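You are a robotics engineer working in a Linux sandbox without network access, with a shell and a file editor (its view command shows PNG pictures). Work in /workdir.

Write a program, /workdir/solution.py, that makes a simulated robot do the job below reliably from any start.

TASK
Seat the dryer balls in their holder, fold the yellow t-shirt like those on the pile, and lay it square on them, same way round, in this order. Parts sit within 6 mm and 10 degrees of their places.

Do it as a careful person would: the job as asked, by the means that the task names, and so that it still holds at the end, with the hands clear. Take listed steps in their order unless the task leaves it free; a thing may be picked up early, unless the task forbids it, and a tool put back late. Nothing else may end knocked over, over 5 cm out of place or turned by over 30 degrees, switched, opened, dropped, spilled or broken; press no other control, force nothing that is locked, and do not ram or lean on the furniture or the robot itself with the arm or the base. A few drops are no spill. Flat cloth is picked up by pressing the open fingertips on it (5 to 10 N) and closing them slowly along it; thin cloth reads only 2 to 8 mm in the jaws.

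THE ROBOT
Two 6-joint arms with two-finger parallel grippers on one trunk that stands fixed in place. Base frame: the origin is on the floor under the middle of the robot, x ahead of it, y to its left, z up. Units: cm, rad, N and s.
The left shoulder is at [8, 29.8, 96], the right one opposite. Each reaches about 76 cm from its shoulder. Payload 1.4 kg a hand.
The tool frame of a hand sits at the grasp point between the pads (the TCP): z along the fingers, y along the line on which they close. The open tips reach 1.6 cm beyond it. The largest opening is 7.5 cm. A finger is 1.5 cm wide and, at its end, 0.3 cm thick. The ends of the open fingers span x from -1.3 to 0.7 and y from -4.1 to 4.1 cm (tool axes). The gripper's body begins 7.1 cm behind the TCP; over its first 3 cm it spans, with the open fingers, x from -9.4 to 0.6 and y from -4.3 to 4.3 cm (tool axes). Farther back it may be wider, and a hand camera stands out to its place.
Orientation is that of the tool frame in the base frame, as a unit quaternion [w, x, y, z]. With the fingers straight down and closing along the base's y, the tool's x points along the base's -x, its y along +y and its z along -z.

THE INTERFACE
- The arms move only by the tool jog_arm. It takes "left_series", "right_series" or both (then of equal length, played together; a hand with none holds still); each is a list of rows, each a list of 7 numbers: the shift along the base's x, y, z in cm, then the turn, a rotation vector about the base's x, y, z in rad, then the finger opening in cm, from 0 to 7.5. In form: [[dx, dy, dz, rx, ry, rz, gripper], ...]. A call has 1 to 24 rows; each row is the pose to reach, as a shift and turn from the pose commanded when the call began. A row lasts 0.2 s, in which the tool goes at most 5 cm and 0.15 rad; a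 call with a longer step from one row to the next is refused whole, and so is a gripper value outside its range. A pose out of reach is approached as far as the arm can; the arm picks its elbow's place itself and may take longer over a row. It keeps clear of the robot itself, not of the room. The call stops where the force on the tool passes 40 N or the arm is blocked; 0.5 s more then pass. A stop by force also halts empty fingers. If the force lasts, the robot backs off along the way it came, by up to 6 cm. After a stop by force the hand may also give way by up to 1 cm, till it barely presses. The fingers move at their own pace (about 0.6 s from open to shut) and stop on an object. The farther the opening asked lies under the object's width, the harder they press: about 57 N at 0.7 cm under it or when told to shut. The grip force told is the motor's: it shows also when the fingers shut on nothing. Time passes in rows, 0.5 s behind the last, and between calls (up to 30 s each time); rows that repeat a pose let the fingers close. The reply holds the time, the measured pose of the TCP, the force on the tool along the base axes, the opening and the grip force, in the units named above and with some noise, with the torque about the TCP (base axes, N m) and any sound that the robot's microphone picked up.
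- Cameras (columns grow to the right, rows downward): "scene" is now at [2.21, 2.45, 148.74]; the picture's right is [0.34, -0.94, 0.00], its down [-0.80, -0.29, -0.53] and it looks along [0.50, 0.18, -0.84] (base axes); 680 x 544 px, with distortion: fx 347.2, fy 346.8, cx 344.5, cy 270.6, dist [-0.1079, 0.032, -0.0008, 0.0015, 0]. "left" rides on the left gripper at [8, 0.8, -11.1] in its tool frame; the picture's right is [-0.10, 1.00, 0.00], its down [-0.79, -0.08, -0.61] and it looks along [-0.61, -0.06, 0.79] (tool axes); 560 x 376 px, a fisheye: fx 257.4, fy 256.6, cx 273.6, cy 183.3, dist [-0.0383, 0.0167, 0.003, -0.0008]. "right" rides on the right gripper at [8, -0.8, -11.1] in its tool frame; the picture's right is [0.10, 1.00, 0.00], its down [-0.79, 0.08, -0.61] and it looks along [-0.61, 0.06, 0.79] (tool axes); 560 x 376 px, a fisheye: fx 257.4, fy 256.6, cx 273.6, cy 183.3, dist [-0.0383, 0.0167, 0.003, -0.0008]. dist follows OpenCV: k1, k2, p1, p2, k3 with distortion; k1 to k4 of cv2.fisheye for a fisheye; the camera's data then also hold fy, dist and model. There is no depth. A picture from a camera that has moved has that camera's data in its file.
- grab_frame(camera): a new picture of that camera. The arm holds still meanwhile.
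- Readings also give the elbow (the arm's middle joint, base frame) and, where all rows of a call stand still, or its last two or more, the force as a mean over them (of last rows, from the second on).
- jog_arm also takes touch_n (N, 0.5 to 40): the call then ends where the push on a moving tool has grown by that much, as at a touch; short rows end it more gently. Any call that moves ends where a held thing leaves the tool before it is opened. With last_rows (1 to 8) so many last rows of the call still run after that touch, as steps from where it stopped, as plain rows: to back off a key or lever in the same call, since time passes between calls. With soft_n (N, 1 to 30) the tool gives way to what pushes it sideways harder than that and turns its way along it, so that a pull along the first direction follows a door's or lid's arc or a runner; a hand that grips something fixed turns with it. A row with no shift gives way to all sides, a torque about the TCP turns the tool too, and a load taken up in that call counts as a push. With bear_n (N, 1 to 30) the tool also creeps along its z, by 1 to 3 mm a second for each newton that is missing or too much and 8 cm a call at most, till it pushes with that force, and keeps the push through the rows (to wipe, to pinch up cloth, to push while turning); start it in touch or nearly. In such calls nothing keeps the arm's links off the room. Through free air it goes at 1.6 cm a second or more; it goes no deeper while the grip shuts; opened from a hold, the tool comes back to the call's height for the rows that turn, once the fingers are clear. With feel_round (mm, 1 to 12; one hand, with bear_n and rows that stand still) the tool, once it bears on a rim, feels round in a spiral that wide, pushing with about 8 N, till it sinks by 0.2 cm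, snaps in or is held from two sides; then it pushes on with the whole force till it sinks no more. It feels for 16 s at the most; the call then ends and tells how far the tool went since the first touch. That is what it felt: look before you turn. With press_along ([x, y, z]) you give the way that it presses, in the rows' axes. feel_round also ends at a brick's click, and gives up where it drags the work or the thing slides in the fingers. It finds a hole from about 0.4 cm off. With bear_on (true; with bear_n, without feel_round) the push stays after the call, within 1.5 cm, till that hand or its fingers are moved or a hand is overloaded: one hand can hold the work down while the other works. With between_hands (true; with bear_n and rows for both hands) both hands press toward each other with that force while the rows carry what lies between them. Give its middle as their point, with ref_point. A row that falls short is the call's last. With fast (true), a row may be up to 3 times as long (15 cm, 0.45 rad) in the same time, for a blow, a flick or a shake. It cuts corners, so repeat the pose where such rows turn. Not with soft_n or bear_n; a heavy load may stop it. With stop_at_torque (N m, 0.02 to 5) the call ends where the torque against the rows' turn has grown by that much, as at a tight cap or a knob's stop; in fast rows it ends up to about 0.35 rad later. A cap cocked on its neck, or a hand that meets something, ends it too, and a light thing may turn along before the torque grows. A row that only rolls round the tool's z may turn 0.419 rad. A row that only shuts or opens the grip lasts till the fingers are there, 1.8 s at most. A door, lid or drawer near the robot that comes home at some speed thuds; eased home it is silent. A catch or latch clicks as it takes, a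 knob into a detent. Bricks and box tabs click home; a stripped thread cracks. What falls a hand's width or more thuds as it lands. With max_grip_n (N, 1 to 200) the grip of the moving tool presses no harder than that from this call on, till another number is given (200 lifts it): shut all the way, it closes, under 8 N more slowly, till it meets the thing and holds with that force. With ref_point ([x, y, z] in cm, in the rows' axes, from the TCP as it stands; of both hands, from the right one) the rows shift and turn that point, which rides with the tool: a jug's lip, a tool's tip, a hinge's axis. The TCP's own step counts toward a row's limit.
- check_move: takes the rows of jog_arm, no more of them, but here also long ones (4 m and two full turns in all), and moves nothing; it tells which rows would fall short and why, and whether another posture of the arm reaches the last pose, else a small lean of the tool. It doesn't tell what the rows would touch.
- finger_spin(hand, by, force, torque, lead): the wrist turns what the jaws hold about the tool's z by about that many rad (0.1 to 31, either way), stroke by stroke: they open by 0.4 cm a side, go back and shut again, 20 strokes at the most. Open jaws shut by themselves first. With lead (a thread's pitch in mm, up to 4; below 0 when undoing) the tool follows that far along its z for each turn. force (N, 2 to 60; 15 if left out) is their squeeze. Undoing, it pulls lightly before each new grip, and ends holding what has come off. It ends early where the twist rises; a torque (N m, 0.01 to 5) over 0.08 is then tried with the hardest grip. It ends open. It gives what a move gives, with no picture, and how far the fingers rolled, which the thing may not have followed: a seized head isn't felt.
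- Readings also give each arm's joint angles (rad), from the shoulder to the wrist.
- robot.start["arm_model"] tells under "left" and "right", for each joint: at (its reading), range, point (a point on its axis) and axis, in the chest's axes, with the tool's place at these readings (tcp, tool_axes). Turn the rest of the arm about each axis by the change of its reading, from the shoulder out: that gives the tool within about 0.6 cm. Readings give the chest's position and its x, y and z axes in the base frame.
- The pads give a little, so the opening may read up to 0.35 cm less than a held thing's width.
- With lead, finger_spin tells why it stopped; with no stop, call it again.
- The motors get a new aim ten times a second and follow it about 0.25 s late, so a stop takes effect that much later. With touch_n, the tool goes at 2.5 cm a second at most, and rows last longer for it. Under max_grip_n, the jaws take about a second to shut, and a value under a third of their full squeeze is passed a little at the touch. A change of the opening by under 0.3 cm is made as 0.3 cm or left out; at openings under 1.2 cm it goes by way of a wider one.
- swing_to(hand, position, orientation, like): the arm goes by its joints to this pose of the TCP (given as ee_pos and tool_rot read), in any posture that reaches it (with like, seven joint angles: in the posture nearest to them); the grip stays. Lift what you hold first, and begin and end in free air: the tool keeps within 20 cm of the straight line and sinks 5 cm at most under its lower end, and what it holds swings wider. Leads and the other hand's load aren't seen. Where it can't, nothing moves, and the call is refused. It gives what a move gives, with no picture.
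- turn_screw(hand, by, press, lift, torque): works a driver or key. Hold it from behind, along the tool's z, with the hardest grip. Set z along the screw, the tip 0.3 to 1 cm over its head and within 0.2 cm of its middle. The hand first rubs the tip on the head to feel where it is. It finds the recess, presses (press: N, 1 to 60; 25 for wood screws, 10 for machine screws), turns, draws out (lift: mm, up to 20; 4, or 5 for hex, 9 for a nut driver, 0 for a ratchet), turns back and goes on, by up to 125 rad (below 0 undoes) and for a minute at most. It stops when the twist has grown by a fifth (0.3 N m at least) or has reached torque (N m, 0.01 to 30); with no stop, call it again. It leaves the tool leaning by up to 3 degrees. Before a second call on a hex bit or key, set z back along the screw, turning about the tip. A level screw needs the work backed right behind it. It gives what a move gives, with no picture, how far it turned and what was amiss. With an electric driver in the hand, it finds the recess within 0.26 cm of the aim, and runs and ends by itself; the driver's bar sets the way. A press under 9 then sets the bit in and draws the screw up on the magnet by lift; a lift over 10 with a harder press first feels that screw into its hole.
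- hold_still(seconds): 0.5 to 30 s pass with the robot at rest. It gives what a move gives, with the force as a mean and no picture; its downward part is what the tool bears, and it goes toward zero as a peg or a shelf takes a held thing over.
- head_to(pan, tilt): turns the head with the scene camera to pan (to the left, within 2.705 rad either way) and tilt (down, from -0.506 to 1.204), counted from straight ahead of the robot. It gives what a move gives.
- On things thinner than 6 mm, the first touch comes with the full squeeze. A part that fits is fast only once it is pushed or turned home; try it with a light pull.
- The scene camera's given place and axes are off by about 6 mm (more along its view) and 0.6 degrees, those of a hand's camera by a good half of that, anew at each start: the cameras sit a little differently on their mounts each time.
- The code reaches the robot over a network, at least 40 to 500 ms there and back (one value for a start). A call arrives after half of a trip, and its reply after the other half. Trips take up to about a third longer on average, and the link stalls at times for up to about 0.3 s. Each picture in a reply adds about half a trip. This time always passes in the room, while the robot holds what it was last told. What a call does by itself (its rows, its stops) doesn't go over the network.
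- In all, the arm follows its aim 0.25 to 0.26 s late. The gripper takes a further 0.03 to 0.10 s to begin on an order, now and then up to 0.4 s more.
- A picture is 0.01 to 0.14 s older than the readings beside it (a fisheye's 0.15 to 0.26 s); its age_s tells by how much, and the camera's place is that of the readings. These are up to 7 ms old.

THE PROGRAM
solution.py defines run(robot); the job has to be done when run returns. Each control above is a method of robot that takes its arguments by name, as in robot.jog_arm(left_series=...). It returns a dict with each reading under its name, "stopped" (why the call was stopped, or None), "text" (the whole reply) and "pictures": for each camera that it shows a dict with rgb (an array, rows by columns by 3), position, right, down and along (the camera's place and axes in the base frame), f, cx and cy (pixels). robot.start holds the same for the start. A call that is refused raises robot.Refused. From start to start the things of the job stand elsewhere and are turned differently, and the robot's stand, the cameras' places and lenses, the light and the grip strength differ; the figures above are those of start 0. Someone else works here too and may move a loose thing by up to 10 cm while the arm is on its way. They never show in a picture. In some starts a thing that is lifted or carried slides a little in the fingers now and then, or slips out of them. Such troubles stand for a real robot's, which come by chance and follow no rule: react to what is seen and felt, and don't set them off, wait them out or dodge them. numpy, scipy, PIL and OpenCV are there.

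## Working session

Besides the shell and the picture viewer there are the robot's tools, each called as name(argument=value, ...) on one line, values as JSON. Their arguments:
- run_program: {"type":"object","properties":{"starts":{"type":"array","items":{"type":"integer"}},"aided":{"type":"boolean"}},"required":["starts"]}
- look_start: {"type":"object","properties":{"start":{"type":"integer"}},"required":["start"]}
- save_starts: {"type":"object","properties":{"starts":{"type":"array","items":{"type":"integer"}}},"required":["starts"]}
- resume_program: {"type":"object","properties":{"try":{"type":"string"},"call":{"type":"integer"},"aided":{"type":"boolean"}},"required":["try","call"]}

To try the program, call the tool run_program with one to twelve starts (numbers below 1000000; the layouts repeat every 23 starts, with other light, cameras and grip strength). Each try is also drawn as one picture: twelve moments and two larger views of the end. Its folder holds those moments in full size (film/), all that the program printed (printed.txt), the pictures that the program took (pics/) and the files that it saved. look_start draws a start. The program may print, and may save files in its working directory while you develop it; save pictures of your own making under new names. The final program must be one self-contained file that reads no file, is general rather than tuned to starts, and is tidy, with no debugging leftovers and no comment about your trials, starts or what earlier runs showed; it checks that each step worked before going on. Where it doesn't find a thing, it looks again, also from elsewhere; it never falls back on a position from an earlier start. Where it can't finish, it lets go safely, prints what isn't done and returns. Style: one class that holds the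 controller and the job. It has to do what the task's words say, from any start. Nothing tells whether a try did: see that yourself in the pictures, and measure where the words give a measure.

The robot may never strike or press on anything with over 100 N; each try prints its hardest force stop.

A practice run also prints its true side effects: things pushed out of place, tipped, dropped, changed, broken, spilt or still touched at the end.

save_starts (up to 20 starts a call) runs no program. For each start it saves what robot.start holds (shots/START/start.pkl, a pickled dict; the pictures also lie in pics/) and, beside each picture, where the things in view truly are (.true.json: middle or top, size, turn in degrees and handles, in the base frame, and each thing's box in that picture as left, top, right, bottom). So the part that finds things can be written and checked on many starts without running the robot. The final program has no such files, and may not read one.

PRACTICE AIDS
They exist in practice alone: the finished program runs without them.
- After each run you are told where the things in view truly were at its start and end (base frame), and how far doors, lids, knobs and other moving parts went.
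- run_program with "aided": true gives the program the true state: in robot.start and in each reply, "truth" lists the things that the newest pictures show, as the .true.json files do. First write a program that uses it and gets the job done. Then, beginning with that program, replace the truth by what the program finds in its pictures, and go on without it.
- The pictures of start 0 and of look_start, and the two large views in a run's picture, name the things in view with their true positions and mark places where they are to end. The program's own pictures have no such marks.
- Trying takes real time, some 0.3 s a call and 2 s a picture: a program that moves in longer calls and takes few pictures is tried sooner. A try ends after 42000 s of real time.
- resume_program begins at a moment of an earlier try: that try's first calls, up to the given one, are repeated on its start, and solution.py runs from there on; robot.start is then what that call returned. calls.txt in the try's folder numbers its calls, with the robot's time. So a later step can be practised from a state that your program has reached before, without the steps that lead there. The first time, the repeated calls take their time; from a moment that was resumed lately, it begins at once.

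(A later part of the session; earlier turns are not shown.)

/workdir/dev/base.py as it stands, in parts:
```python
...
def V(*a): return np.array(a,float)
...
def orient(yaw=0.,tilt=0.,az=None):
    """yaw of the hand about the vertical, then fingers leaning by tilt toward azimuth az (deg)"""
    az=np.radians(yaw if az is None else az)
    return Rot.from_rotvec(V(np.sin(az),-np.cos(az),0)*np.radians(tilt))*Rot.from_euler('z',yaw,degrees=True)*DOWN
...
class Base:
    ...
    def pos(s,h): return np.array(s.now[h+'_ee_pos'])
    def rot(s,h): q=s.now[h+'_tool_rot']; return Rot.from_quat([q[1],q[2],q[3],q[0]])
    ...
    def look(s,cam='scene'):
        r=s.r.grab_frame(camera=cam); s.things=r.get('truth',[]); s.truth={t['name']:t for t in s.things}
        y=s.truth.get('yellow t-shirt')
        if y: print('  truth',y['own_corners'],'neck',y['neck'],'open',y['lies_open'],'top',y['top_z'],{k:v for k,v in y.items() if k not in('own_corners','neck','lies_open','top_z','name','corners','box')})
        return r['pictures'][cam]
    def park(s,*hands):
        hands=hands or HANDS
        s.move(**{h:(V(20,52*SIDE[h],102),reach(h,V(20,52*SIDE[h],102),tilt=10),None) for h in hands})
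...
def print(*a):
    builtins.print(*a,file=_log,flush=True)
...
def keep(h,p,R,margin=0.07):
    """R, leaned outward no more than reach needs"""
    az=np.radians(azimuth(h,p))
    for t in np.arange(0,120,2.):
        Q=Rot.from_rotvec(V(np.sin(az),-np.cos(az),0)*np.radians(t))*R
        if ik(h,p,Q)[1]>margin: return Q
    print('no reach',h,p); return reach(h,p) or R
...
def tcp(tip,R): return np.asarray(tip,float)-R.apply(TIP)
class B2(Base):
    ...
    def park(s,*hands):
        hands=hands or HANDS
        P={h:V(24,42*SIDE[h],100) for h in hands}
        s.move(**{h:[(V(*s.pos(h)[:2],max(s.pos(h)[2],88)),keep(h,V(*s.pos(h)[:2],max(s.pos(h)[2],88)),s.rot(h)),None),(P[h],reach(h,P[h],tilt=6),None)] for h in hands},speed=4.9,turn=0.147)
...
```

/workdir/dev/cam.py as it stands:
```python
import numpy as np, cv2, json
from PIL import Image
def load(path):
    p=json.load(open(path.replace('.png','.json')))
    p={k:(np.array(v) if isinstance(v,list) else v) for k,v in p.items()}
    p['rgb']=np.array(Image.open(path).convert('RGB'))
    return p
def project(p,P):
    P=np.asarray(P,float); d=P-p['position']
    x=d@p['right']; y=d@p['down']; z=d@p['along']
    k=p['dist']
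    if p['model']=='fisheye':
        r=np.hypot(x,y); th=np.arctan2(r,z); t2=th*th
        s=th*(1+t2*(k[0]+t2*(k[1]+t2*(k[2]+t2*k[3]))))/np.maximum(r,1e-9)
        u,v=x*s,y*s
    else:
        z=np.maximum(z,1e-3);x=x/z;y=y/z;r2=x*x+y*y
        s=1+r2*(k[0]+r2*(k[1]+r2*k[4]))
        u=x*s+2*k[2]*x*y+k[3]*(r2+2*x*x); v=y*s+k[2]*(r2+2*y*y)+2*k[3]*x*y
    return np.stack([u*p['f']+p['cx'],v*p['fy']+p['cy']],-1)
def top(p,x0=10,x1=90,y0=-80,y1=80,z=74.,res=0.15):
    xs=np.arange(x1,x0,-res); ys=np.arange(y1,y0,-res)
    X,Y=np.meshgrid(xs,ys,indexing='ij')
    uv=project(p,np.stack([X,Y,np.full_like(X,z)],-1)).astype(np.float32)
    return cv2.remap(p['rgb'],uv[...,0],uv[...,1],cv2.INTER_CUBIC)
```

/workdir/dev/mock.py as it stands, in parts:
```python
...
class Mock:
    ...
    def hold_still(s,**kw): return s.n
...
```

View /tmp/a.png

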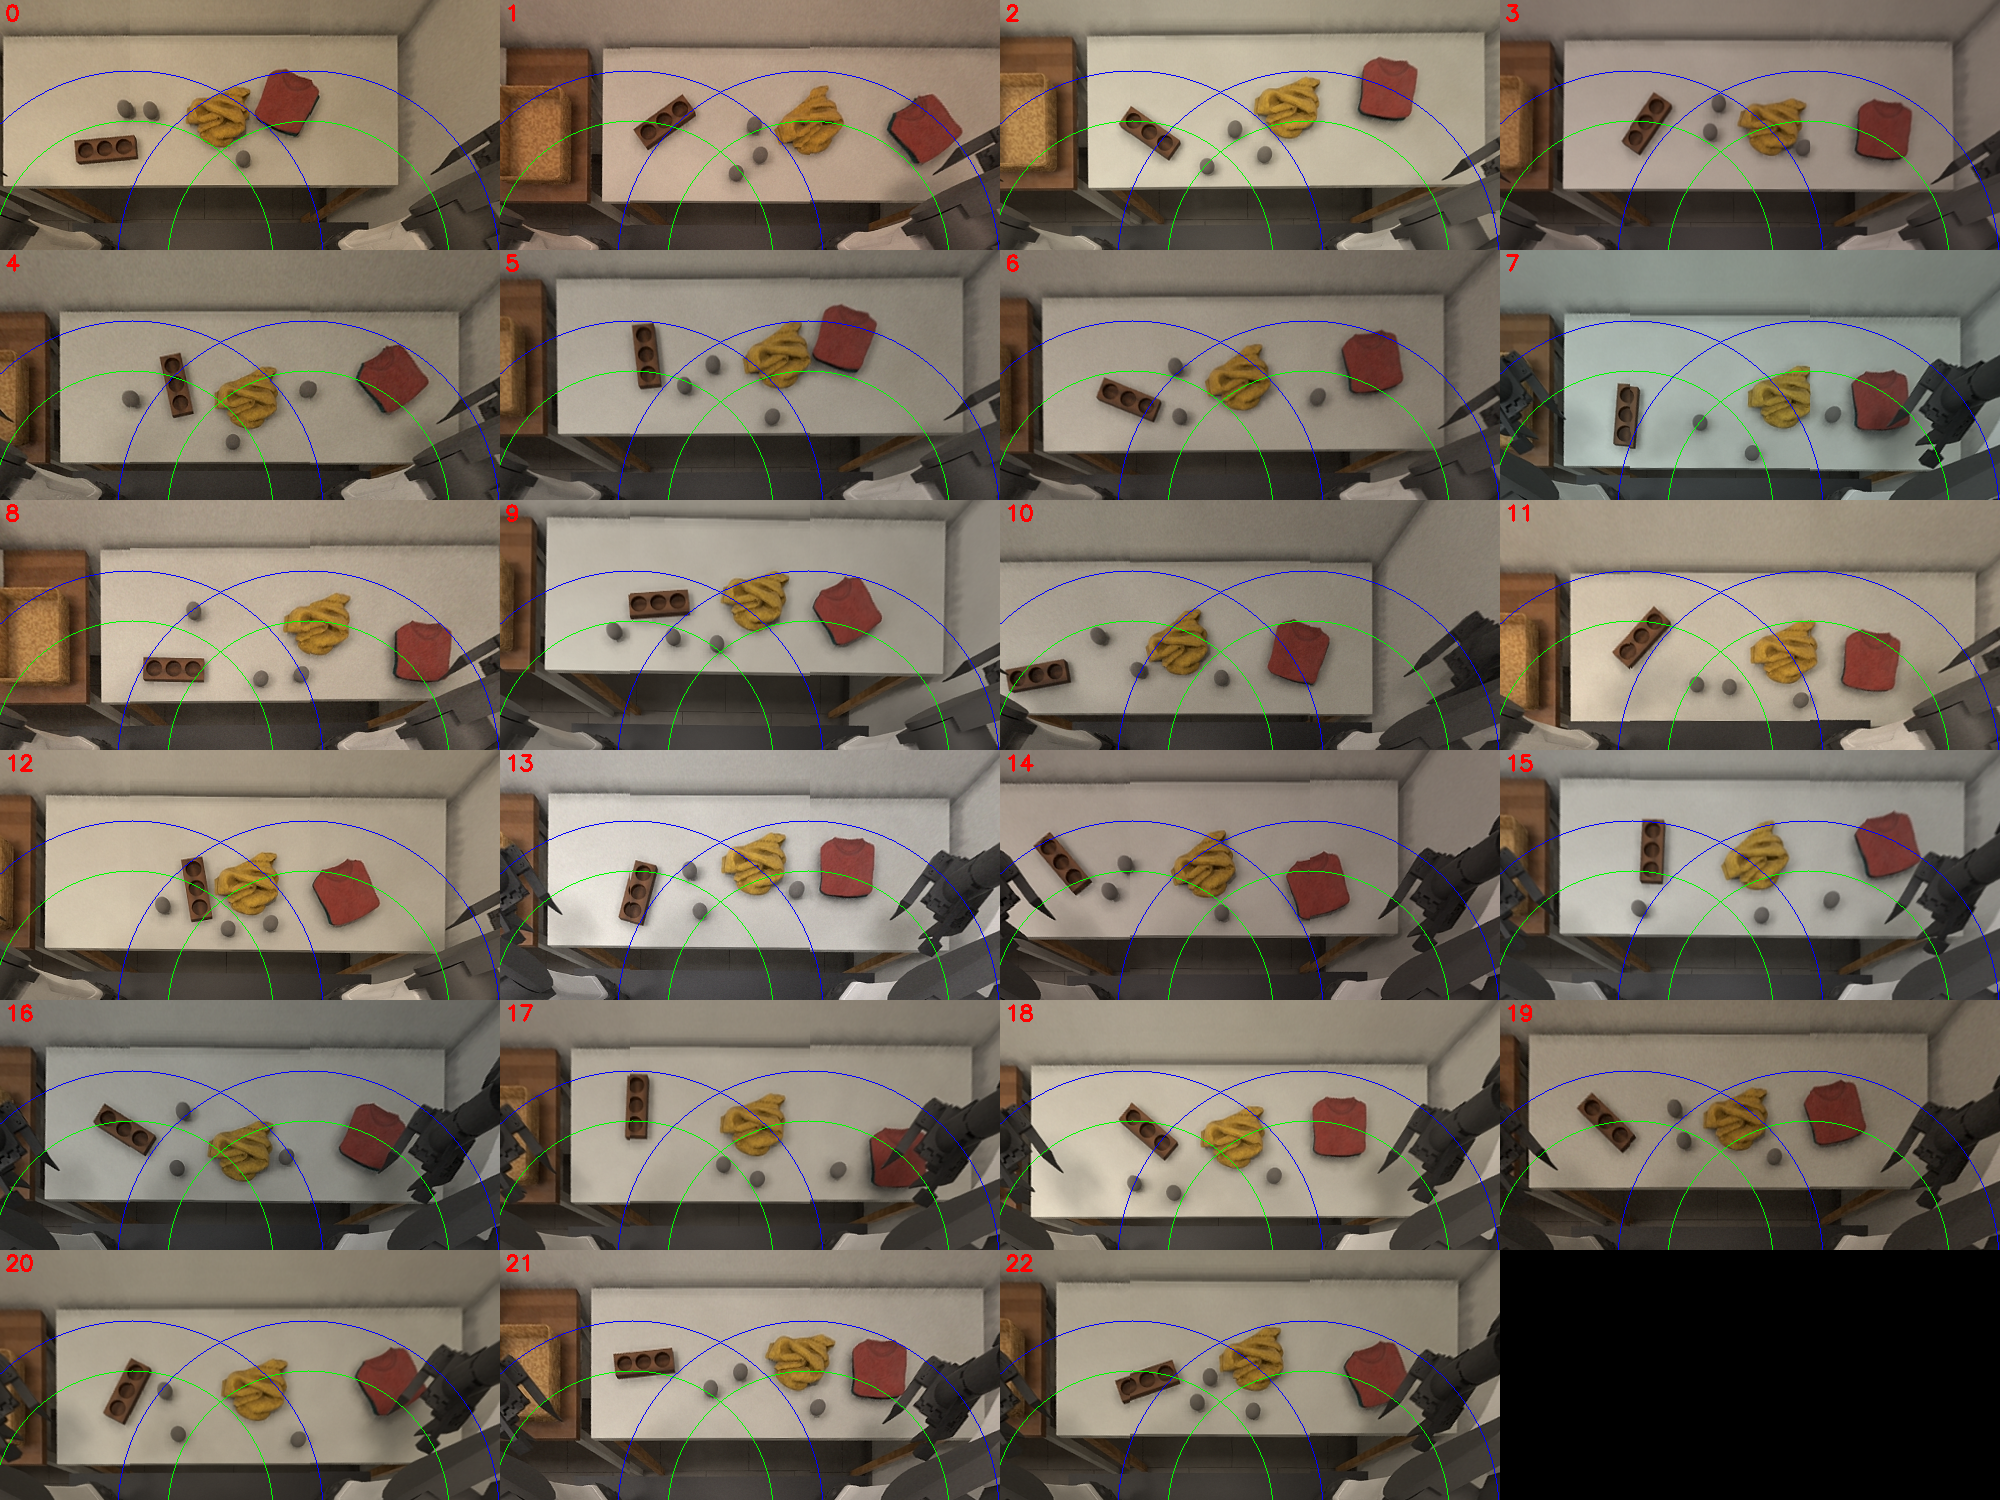

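```bash
cd /workdir; sed -n 25,45p runs/008_start57/calls.txt; grep -n "balls done" runs/008_start*/log.txt; cat > dev/e6.py <<'E'
def run(robot):
    print('begin',time.strftime('%H:%M:%S'),os.getcwd(),list(robot.start))
    b=B2(robot); b.look()
    print('end',time.strftime('%H:%M:%S'))
E
cat dev/base.py dev/e6.py > solution.py
```

```text
25 53.9 s jog_arm
26 56.8 s jog_arm
27 57.8 s jog_arm
28 57.9 s grab_frame
29 61.9 s jog_arm
30 71.1 s jog_arm
31 74.2 s jog_arm
32 77.5 s jog_arm
33 79.2 s jog_arm
34 82.4 s jog_arm
35 82.5 s grab_frame
36 85.7 s jog_arm
37 85.8 s grab_frame
38 86.0 s grab_frame
39 94.8 s jog_arm
40 97.5 s jog_arm
41 98.8 s jog_arm
42 98.9 s grab_frame
43 103.0 s jog_arm
44 104.6 s jog_arm
45 107.3 s jog_arm
runs/008_start103/log.txt:7:balls done 211.0543830394745 57.5
runs/008_start11/log.txt:7:balls done 209.33184719085693 58.3
runs/008_start126/log.txt:7:balls done 264.16694617271423 67.2
runs/008_start34/log.txt:7:balls done 228.98514819145203 58.8
runs/008_start57/log.txt:7:balls done 205.39646577835083 57.8
runs/008_start80/log.txt:7:balls done 255.45139026641846 66.6
```

resume_program(try="008_start57", call=28, aided=true)

```text
start 57: the program ran to its end; ended at 58 s after 1 calls; force stops 0; side effects: none; picture: runs/010_start57/film.png
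truly, at the start (base frame, cm): ball holder middle [46.2, 25.7, 75.0], turned 48.0 degrees; dryer ball middle [30.3, 7.5, 76.3], turned 116.0 degrees; dryer ball middle [29.5, -3.2, 76.3], turned -178.0 degrees; dryer ball middle [25.2, -26.8, 76.3], turned 162.0 degrees; yellow t-shirt middle [41.0, -22.5, 76.4], its own corners (two of the hem, then the upper outer ends) [[39.3, -20.3, 74.2], [35.1, -15.7, 74.3], [37.2, -14.9, 74.4], [46.5, -27.1, 74.1]], the middle of its top edge [41.8, -10.5, 74.2], 26% lying open; folded red t-shirt middle [38.0, -48.9, 77.0], turned -97.0 degrees; folded teal t-shirt middle [38.4, -49.6, 75.0], turned -100.0 degrees
truly, at the end (base frame, cm): ball holder middle [46.2, 25.7, 75.0], turned 48.0 degrees; dryer ball middle [50.7, 21.5, 76.9], turned 117.0 degrees; dryer ball middle [46.4, 25.3, 76.9], turned -165.0 degrees; dryer ball middle [41.1, 30.4, 77.1], turned -144.0 degrees; yellow t-shirt middle [41.0, -22.5, 76.4], its own corners (two of the hem, then the upper outer ends) [[39.3, -20.3, 74.2], [35.1, -15.7, 74.3], [37.2, -14.9, 74.4], [46.5, -27.1, 74.1]], the middle of its top edge [41.8, -10.5, 74.2], 26% lying open; folded red t-shirt middle [38.0, -48.9, 77.0], turned -97.0 degrees; folded teal t-shirt middle [38.4, -49.6, 75.0], turned -100.0 degrees
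```

resume_program(try="008_start57", call=35, aided=true)

```text
start 57: the program ran to its end; ended at 83 s after 1 calls; force stops 0; side effects: none; picture: runs/011_start57/film.png
truly, at the start (base frame, cm): ball holder middle [46.2, 25.7, 75.0], turned 48.0 degrees; dryer ball middle [30.3, 7.5, 76.3], turned 116.0 degrees; dryer ball middle [29.5, -3.2, 76.3], turned -178.0 degrees; dryer ball middle [25.2, -26.8, 76.3], turned 162.0 degrees; yellow t-shirt middle [41.0, -22.5, 76.4], its own corners (two of the hem, then the upper outer ends) [[39.3, -20.3, 74.2], [35.1, -15.7, 74.3], [37.2, -14.9, 74.4], [46.5, -27.1, 74.1]], the middle of its top edge [41.8, -10.5, 74.2], 26% lying open; folded red t-shirt middle [38.0, -48.9, 77.0], turned -97.0 degrees; folded teal t-shirt middle [38.4, -49.6, 75.0], turned -100.0 degrees
truly, at the end (base frame, cm): ball holder middle [46.2, 25.7, 75.0], turned 48.0 degrees; dryer ball middle [50.7, 21.5, 76.9], turned 117.0 degrees; dryer ball middle [46.4, 25.3, 76.9], turned -165.0 degrees; dryer ball middle [41.1, 30.4, 77.1], turned -144.0 degrees; yellow t-shirt middle [42.6, -8.6, 74.7], its own corners (two of the hem, then the upper outer ends) [[35.3, -30.3, 74.8], [23.1, -12.1, 74.3], [36.0, 12.9, 74.9], [53.3, -19.2, 74.1]], the middle of its top edge [56.5, 3.2, 75.8], 82% lying open; folded red t-shirt middle [38.0, -48.9, 77.0], turned -97.0 degrees; folded teal t-shirt middle [38.4, -49.6, 75.0], turned -100.0 degrees
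```

```bash
cd /workdir; ls runs | tail -4; cat runs/01*/log.txt
```

```text
009_start44
009_start45
010_start57
011_start57
begin 02:01:49 /workdir/runs/010_start57 ['stopped', 'text', 't', 'left_ee_pos', 'left_tool_rot', 'left_contact_force', 'left_wrist_torque', 'left_opening', 'left_grip_force', 'left_joint angles', 'left_elbow', 'right_ee_pos', 'right_tool_rot', 'right_contact_force', 'right_wrist_torque', 'right_opening', 'right_grip_force', 'right_joint angles', 'right_elbow', 'chest position', 'chest axes', 'head pan, tilt', 'taken', 'truth', 'pictures', 'arm_model']
  truth [[39.3, -20.3, 74.2], [35.1, -15.7, 74.3], [37.2, -14.9, 74.4], [46.5, -27.1, 74.1]] neck [41.8, -10.5, 74.2] open 0.26 top 81.0 {'centre': [41.0, -22.5, 76.4]}
end 02:01:50
begin 02:07:36 /workdir/runs/011_start57 ['stopped', 'text', 't', 'left_ee_pos', 'left_tool_rot', 'left_contact_force', 'left_wrist_torque', 'left_opening', 'left_grip_force', 'left_joint angles', 'left_elbow', 'right_ee_pos', 'right_tool_rot', 'right_contact_force', 'right_wrist_torque', 'right_opening', 'right_grip_force', 'right_joint angles', 'right_elbow', 'chest position', 'chest axes', 'head pan, tilt', 'taken', 'truth', 'pictures', 'arm_model']
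  truth [[35.3, -30.3, 74.8], [23.1, -12.1, 74.3], [36.0, 12.9, 74.9], [53.3, -19.2, 74.1]] neck [56.5, 3.2, 75.8] open 0.82 top 77.4 {'centre': [42.6, -8.6, 74.7]}
end 02:07:38
```

```bash
cd /workdir; ls runs/008_start57/pics | grep png | tr '\n' ' '; python3 - <<'E'
import sys; sys.path.insert(0,'dev')
from cam import *
import glob
fs=sorted(glob.glob('runs/008_start57/pics/*_left.png')+glob.glob('runs/008_start57/pics/*_right.png'))[2:]
ims=[load(f)['rgb'] for f in fs][:6]
while len(ims)<6: ims.append(ims[0]*0)
Image.fromarray(np.vstack([np.hstack(ims[:3]),np.hstack(ims[3:])])).save('/tmp/a.png')
E
grep -n "above\|closed\|tip\|err" runs/008_start57/log.txt | head -50
```

```text
000_left.png 000_right.png 000_scene.png 003_scene.png 036_scene.png 045_scene.png 047_left.png 048_right.png 053_scene.png 058_scene.png 060_left.png 067_scene.png 068_scene.png 070_left.png 076_scene.png 078_right.png 085_scene.png 086_scene.png 088_left.png 089_right.png 095_scene.png 8:above t=61.9 left p=[ 41.74 -12.07  78.29] z=[ 0.16 -0.27 -0.95] F=[4.2, -3.8, -1.4] open=4.03 gf=0.1
9:   err [ 0.46 -0.28  0.36]
10:above t=61.9 right p=[ 50.39 -28.44  78.11] z=[-0. -0. -1.] F=[-1.4, -0.2, 0.6] open=3.97 gf=0.0
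11:   err [-0.06  0.09  0.01]
12:closed t=71.1 left p=[ 41.46 -12.4   76.45] z=[ 0.16 -0.3  -0.94] F=[-1.0, 0.5, 6.7] open=0.22 gf=39.9
13:   tip [ 41.86 -13.12  75.05]
14:closed t=71.1 right p=[ 50.32 -28.42  75.92] z=[-0.01  0.01 -1.  ] F=[-0.5, 0.7, 4.1] open=0.4 gf=54.9
15:   tip [ 50.57 -28.26  74.32]
21:above t=85.7 left p=[36.8  12.57 78.6 ] z=[ 0.01 -0.   -1.  ] F=[-0.3, -0.2, 1.1] open=4.03 gf=0.0
22:   err [ 0.08 -0.43  0.5 ]
24:above t=85.7 right p=[ 53.12 -18.84  78.42] z=[ 0.04  0.01 -1.  ] F=[-5.0, -1.7, 0.4] open=4.0 gf=0.0
25:   err [ 0.17 -0.28  0.33]
27:closed t=94.8 left p=[36.71 12.69 75.73] z=[-0.01 -0.02 -1.  ] F=[-0.9, -0.3, 5.9] open=0.22 gf=51.9
28:   tip [36.98 12.55 74.13]
29:closed t=94.8 right p=[ 52.89 -18.17  75.93] z=[ 0.04  0.01 -1.  ] F=[1.3, 0.8, 4.8] open=0.4 gf=58.9
30:   tip [ 53.25 -18.1   74.34]
41:above t=110.5 left p=[52.94 11.5  77.93] z=[ 0.1   0.04 -0.99] F=[-1.1, 1.1, 1.3] open=4.03 gf=0.0
42:   err [ 0.19  0.14 -0.13]
44:closed t=114.5 left p=[53.1  11.11 75.93] z=[ 0.11  0.03 -0.99] F=[-1.2, 1.1, 2.2] open=0.28 gf=58.3
45:   tip [53.54 11.29 74.37]
50:above t=126.0 left p=[33.67 -3.15 78.37] z=[ 0.  0. -1.] F=[0.5, -0.3, 1.6] open=3.47 gf=0.1
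51:   err [ 0.27 -0.3   0.27]
53:closed t=130.3 left p=[33.62 -3.31 76.04] z=[ 0.01 -0.02 -1.  ] F=[-0.6, 0.7, 6.2] open=0.22 gf=57.9
54:   tip [33.9  -3.22 74.44]
58:above t=140.1 right p=[ 59.56 -28.37  78.35] z=[ 0.25  0.12 -0.96] F=[-4.0, -0.2, -0.4] open=4.0 gf=0.0
59:   err [-0.03  0.04  0.39]
61:closed t=148.9 right p=[ 60.02 -28.23  75.95] z=[ 0.27  0.13 -0.95] F=[-0.6, 0.5, 5.1] open=0.22 gf=30.6
62:   tip [ 60.71 -27.9   74.51]
69:above t=160.9 left p=[29.18 -9.48 84.16] z=[ 0.01 -0.01 -1.  ] F=[0.4, 1.1, -0.5] open=4.03 gf=0.0
70:   err [-0.26  1.65  6.06]
72:above t=160.9 right p=[ 35.47 -26.7   84.87] z=[ 0.    0.01 -1.  ] F=[-0.8, -0.1, -0.4] open=4.0 gf=0.0
73:   err [-0.8  -1.08  6.77]
76:closed t=162.1 left p=[29.21 -9.4  83.2 ] z=[ 0.01 -0.   -1.  ] F=[-0.4, 0.2, -0.6] open=4.03 gf=0.0
77:   tip [29.51 -9.5  81.6 ]
78:closed t=162.1 right p=[ 35.73 -26.55  84.31] z=[ 0.01  0.01 -1.  ] F=[0.4, -0.2, 1.2] open=4.0 gf=0.1
79:   tip [ 35.87 -26.27  82.71]
```

View /tmp/a.png

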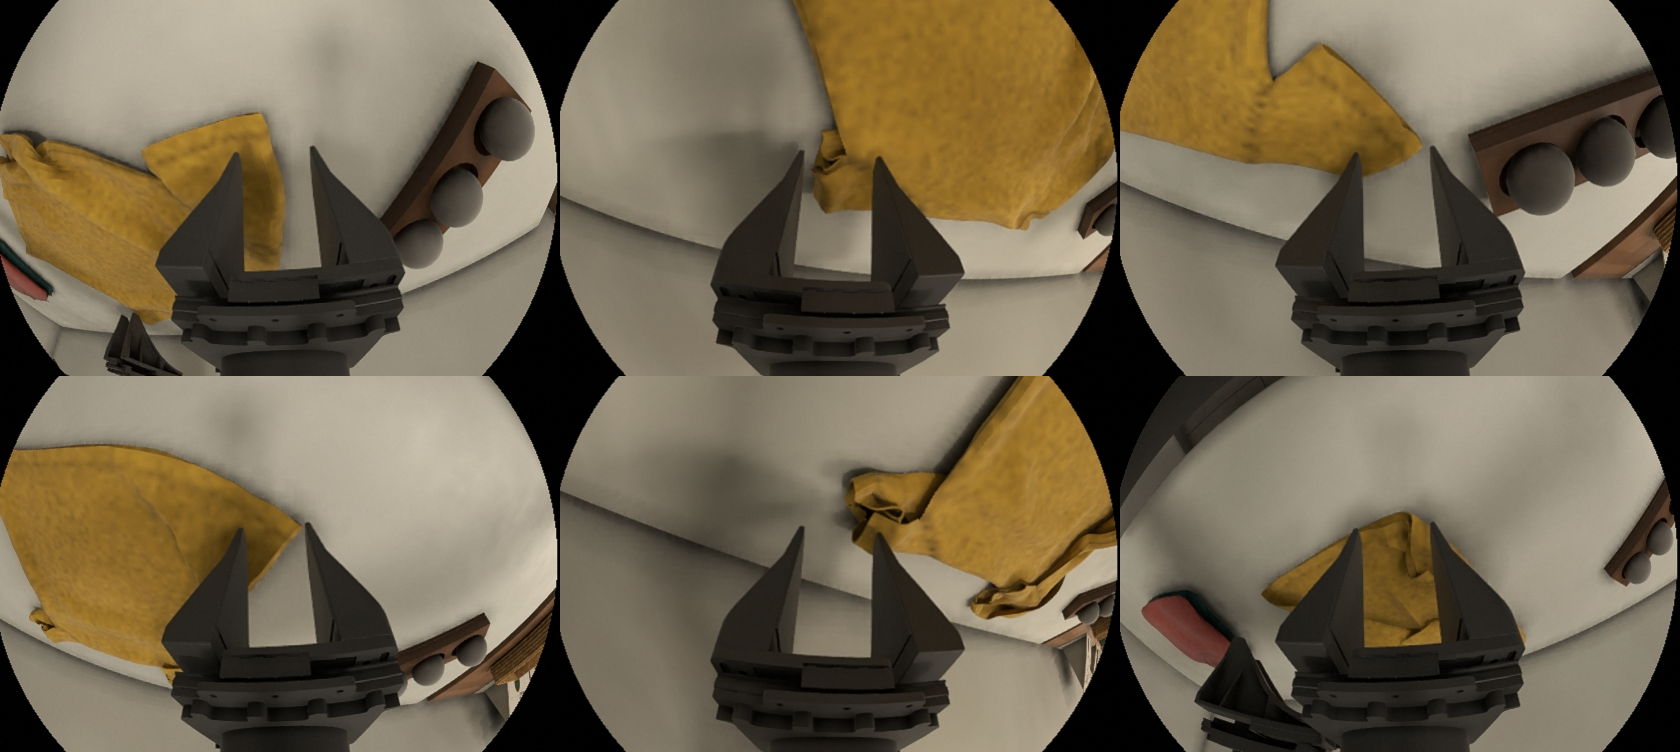

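```bash
cd /workdir; cat > dev/e7.py <<'E'
def run(robot):
    b=B2(robot); b.park()
    def chk(tag,L,R):
        kw={}
        for h,(pts,y,t) in (('left',L),('right',R)):
            R0=orient(y,t); rows=[]
            for p in pts:
                Q=keep(h,tcp(p,R0),R0); rows.append([*map(float,tcp(p,Q)-b.pos(h)),*map(float,(Q*b.rot(h).inv()).as_rotvec()),4.])
            kw[h+'_series']=rows
        t0=time.time()
        try: r=robot.check_move(**kw)
        except Exception as e: print(tag,'EXC',e); return
        print(tag,round(time.time()-t0,2),{k:v for k,v in r.items() if k not in('pictures','truth')})
    for yc in (0,-8):
      for half in (7.5,6):
        for y,t in ((90,15),(90,30),(60,20),(45,25)):
            P=lambda s:[V(x,yc+s*half,z) for x,z in ((31,86),(31,77),(31,74),(24,84),(38,90),(56,77))]
            chk(f'half {yc} {half} {y} {t}',(P(1),-y,t),(P(-1),y,t))
      for yl,yr in ((0,0),(0,30),(-30,30),(0,60)):
        chk(f'leftfold {yc} {yl} {yr}',([V(56,yc+20,86),V(56,yc+20,74),V(56,yc+9,84),V(56,yc-2,76)],yl,0),([V(31,yc+13,86),V(31,yc+13,74),V(31,yc+9,78),V(31,yc+5,76)],yr,0))
        chk(f'rightfold {yc} {yl} {yr}',([V(31,yc-13,86),V(31,yc-13,74),V(31,yc-9,78),V(31,yc-5,76)],-yr,0),([V(56,yc-20,86),V(56,yc-20,74),V(56,yc-9,84),V(56,yc+2,76)],-yl,0))
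    print(robot.hold_still(seconds=.5)['t'])
E
cat dev/base.py dev/e7.py > solution.py
```

```text
(no output)
```

run_program(starts=[11], aided=true)

```text
start 11: the program ran to its end; ended at 9 s after 34 calls; force stops 0; side effects: none; picture: runs/012_start11/film.png
truly, at the start (base frame, cm): ball holder middle [46.2, 25.7, 75.0], turned 48.0 degrees; dryer ball middle [30.3, 7.5, 76.3], turned 116.0 degrees; dryer ball middle [29.5, -3.2, 76.3], turned -178.0 degrees; dryer ball middle [25.2, -26.8, 76.3], turned 162.0 degrees; yellow t-shirt middle [41.0, -22.5, 76.4], its own corners (two of the hem, then the upper outer ends) [[39.3, -20.3, 74.2], [35.1, -15.7, 74.3], [37.2, -14.9, 74.4], [46.5, -27.1, 74.1]], the middle of its top edge [41.8, -10.5, 74.2], 26% lying open; folded red t-shirt middle [38.0, -48.9, 77.0], turned -97.0 degrees; folded teal t-shirt middle [38.4, -49.6, 75.0], turned -100.0 degrees
truly, at the end (base frame, cm): ball holder middle [46.2, 25.7, 75.0], turned 48.0 degrees; dryer ball middle [30.3, 7.5, 76.3], turned 116.0 degrees; dryer ball middle [29.5, -3.2, 76.3], turned -178.0 degrees; dryer ball middle [25.2, -26.8, 76.3], turned 162.0 degrees; yellow t-shirt middle [41.0, -22.5, 76.4], its own corners (two of the hem, then the upper outer ends) [[39.3, -20.3, 74.2], [35.1, -15.7, 74.3], [37.2, -14.9, 74.4], [46.5, -27.1, 74.1]], the middle of its top edge [41.8, -10.5, 74.2], 26% lying open; folded red t-shirt middle [38.0, -48.9, 77.0], turned -97.0 degrees; folded teal t-shirt middle [38.4, -49.6, 75.0], turned -100.0 degrees
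```

```bash
cd /workdir; head -c 1500 runs/012_start11/log.txt; echo; cut -c1-330 runs/012_start11/log.txt | tail -n +3
```

```text
half 0 7.5 90 15 1.09 {'stopped': None, 'text': 'left hand would fall short: row 5 (row 5: the arm would meet the other arm; short by 13.5 cm and 0.0 rad; another posture of the arm reaches the last pose)\nright hand would fall short: row 2, 3, 4, 5 (row 2: the arm would meet the other arm; short by 6.0 cm and 0.0 rad; another posture of the arm reaches the last pose)', 'left hand would fall short': 'row 5 (row 5: the arm would meet the other arm; short by 13.5 cm and 0.0 rad; another posture of the arm reaches the last pose)', 'right hand would fall short': 'row 2, 3, 4, 5 (row 2: the arm would meet the other arm; short by 6.0 cm and 0.0 rad; another posture of the arm reaches the last pose)'}
half 0 7.5 90 30 0.49 {'stopped': None, 'text': 'every row is in reach', 'every row is in reach': ''}
half 0 7.5 60 20 0.57 {'stopped': None, 'text': 'every row is in reach', 'every row is in reach': ''}
half 0 7.5 45 25 0.48 {'stopped': None, 'text': 'every row is in reach', 'every row is in reach': ''}
half 0 6 90 15 0.85 {'stopped': None, 'text': 'left hand would fall short: row 1, 2 (row 1: the arm would meet the other arm; short by 1.7 cm and 0.105 rad; another posture of the arm reaches the last pose)\nright hand would fall short: row 1, 2 (row 1: the arm would meet the other arm; short by 1.8 cm and 0.105 rad; another posture of the arm reaches the last pose)', 'left hand would fall short': 'row 1, 2 (row 1: the arm would meet the other arm; short by 1.7 cm and 0.105 rad; anothe
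half 0 7.5 60 20 0.57 {'stopped': None, 'text': 'every row is in reach', 'every row is in reach': ''}
half 0 7.5 45 25 0.48 {'stopped': None, 'text': 'every row is in reach', 'every row is in reach': ''}
half 0 6 90 15 0.85 {'stopped': None, 'text': 'left hand would fall short: row 1, 2 (row 1: the arm would meet the other arm; short by 1.7 cm and 0.105 rad; another posture of the arm reaches the last pose)\nright hand would fall short: row 1, 2 (row 1: the arm would meet the other arm; short by 1.8 cm and 0.105 rad; another pos
half 0 6 90 30 0.5 {'stopped': None, 'text': 'every row is in reach', 'every row is in reach': ''}
half 0 6 60 20 1.29 {'stopped': None, 'text': 'left hand would fall short: row 1, 5 (row 1: the arm would meet the other arm; short by 0.4 cm and 0.017 rad; another posture of the arm reaches the last pose)\nright hand would fall short: row 2, 3, 4, 5 (row 2: the arm would meet the other arm; short by 7.1 cm and 0.0 rad; another
half 0 6 45 25 0.88 {'stopped': None, 'text': 'right hand would fall short: row 4 (row 4: the arm would meet the other arm; short by 0.8 cm and 0.0 rad; another posture of the arm reaches the last pose)', 'right hand would fall short': 'row 4 (row 4: the arm would meet the other arm; short by 0.8 cm and 0.0 rad; another posture 
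leftfold 0 0 0 0.46 {'stopped': None, 'text': 'every row is in reach', 'every row is in reach': ''}
rightfold 0 0 0 0.49 {'stopped': None, 'text': 'every row is in reach', 'every row is in reach': ''}
leftfold 0 0 30 0.7 {'stopped': None, 'text': 'left hand would fall short: row 1, 2, 4 (row 1: the arm would meet the other arm; short by 0.3 cm and 0.0 rad; another posture of the arm reaches the last pose)', 'left hand would fall short': 'row 1, 2, 4 (row 1: the arm would meet the other arm; short by 0.3 cm and 0.0 rad; anothe
rightfold 0 0 30 0.87 {'stopped': None, 'text': 'right hand would fall short: row 2, 4 (row 2: the arm would meet the other arm; short by 10.4 cm and 0.087 rad; another posture of the arm reaches the last pose)', 'right hand would fall short': 'row 2, 4 (row 2: the arm would meet the other arm; short by 10.4 cm and 0.087 rad; an
leftfold 0 -30 30 0.59 {'stopped': None, 'text': 'left hand would fall short: row 4 (row 4: the arm would meet the other arm; short by 4.8 cm and 0.052 rad; another posture of the arm reaches the last pose)', 'left hand would fall short': 'row 4 (row 4: the arm would meet the other arm; short by 4.8 cm and 0.052 rad; another pos
rightfold 0 -30 30 0.76 {'stopped': None, 'text': 'right hand would fall short: row 4 (row 4: the arm would meet the other arm; short by 5.2 cm and 0.052 rad; another posture of the arm reaches the last pose)', 'right hand would fall short': 'row 4 (row 4: the arm would meet the other arm; short by 5.2 cm and 0.052 rad; another 
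leftfold 0 0 60 0.69 {'stopped': None, 'text': 'left hand would fall short: row 1, 2, 4 (row 1: the arm would meet the other arm; short by 1.1 cm and 0.017 rad; another posture of the arm reaches the last pose)', 'left hand would fall short': 'row 1, 2, 4 (row 1: the arm would meet the other arm; short by 1.1 cm and 0.017 rad; a
rightfold 0 0 60 0.89 {'stopped': None, 'text': 'right hand would fall short: row 1, 2, 3, 4 (row 1: the arm would meet the other arm; short by 0.9 cm and 0.017 rad; another posture of the arm reaches the last pose)', 'right hand would fall short': 'row 1, 2, 3, 4 (row 1: the arm would meet the other arm; short by 0.9 cm and 0.0
half -8 7.5 90 15 0.59 {'stopped': None, 'text': 'every row is in reach', 'every row is in reach': ''}
half -8 7.5 90 30 0.6 {'stopped': None, 'text': 'every row is in reach', 'every row is in reach': ''}
half -8 7.5 60 20 1.24 {'stopped': None, 'text': 'every row is in reach', 'every row is in reach': ''}
half -8 7.5 45 25 0.52 {'stopped': None, 'text': 'every row is in reach', 'every row is in reach': ''}
half -8 6 90 15 0.68 {'stopped': None, 'text': 'every row is in reach', 'every row is in reach': ''}
half -8 6 90 30 0.55 {'stopped': None, 'text': 'every row is in reach', 'every row is in reach': ''}
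half -8 6 60 20 0.52 {'stopped': None, 'text': 'every row is in reach', 'every row is in reach': ''}
half -8 6 45 25 0.56 {'stopped': None, 'text': 'every row is in reach', 'every row is in reach': ''}
leftfold -8 0 0 0.51 {'stopped': None, 'text': 'left hand would fall short: row 3, 4 (row 3: the arm would meet the other arm; short by 3.8 cm and 0.07 rad; another posture of the arm reaches the last pose)', 'left hand would fall short': 'row 3, 4 (row 3: the arm would meet the other arm; short by 3.8 cm and 0.07 rad; another p
rightfold -8 0 0 0.69 {'stopped': None, 'text': 'right hand would fall short: row 4 (row 4: the arm would meet the other arm; short by 5.7 cm and 0.035 rad; another posture of the arm reaches the last pose)', 'right hand would fall short': 'row 4 (row 4: the arm would meet the other arm; short by 5.7 cm and 0.035 rad; another po
leftfold -8 0 30 0.55 {'stopped': None, 'text': 'left hand would fall short: row 4 (row 4: the arm would meet the other arm; short by 1.7 cm and 0.017 rad; another posture of the arm reaches the last pose)', 'left hand would fall short': 'row 4 (row 4: the arm would meet the other arm; short by 1.7 cm and 0.017 rad; another post
rightfold -8 0 30 1.04 {'stopped': None, 'text': 'left hand would fall short: row 2 (row 2: the arm would meet the other arm; short by 10.0 cm and 0.087 rad; another posture of the arm reaches the last pose)\nright hand would fall short: row 1, 2, 4 (row 1: the arm would meet the other arm; short by 0.7 cm and 0.017 rad; another
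leftfold -8 -30 30 0.51 {'stopped': None, 'text': 'left hand would fall short: row 4 (row 4: the arm would meet the other arm; short by 3.8 cm and 0.07 rad; another posture of the arm reaches the last pose)', 'left hand would fall short': 'row 4 (row 4: the arm would meet the other arm; short by 3.8 cm and 0.07 rad; another post
rightfold -8 -30 30 0.95 {'stopped': None, 'text': 'left hand would fall short: row 1, 3 (row 1: the arm would meet the other arm; short by 2.4 cm and 0.052 rad; another posture of the arm reaches the last pose)\nright hand would fall short: row 1, 2, 4 (row 1: the arm would meet the other arm; short by 0.9 cm and 0.035 rad; ano
leftfold -8 0 60 0.49 {'stopped': None, 'text': 'every row is in reach', 'every row is in reach': ''}
rightfold -8 0 60 0.87 {'stopped': None, 'text': 'left hand would fall short: row 1, 3, 4 (row 1: the arm would meet the other arm; short by 2.1 cm and 0.052 rad; another posture of the arm reaches the last pose)\nright hand would fall short: row 1, 2, 3, 4 (row 1: the arm would meet the other arm; short by 0.9 cm and 0.017 rad;
8.5
```

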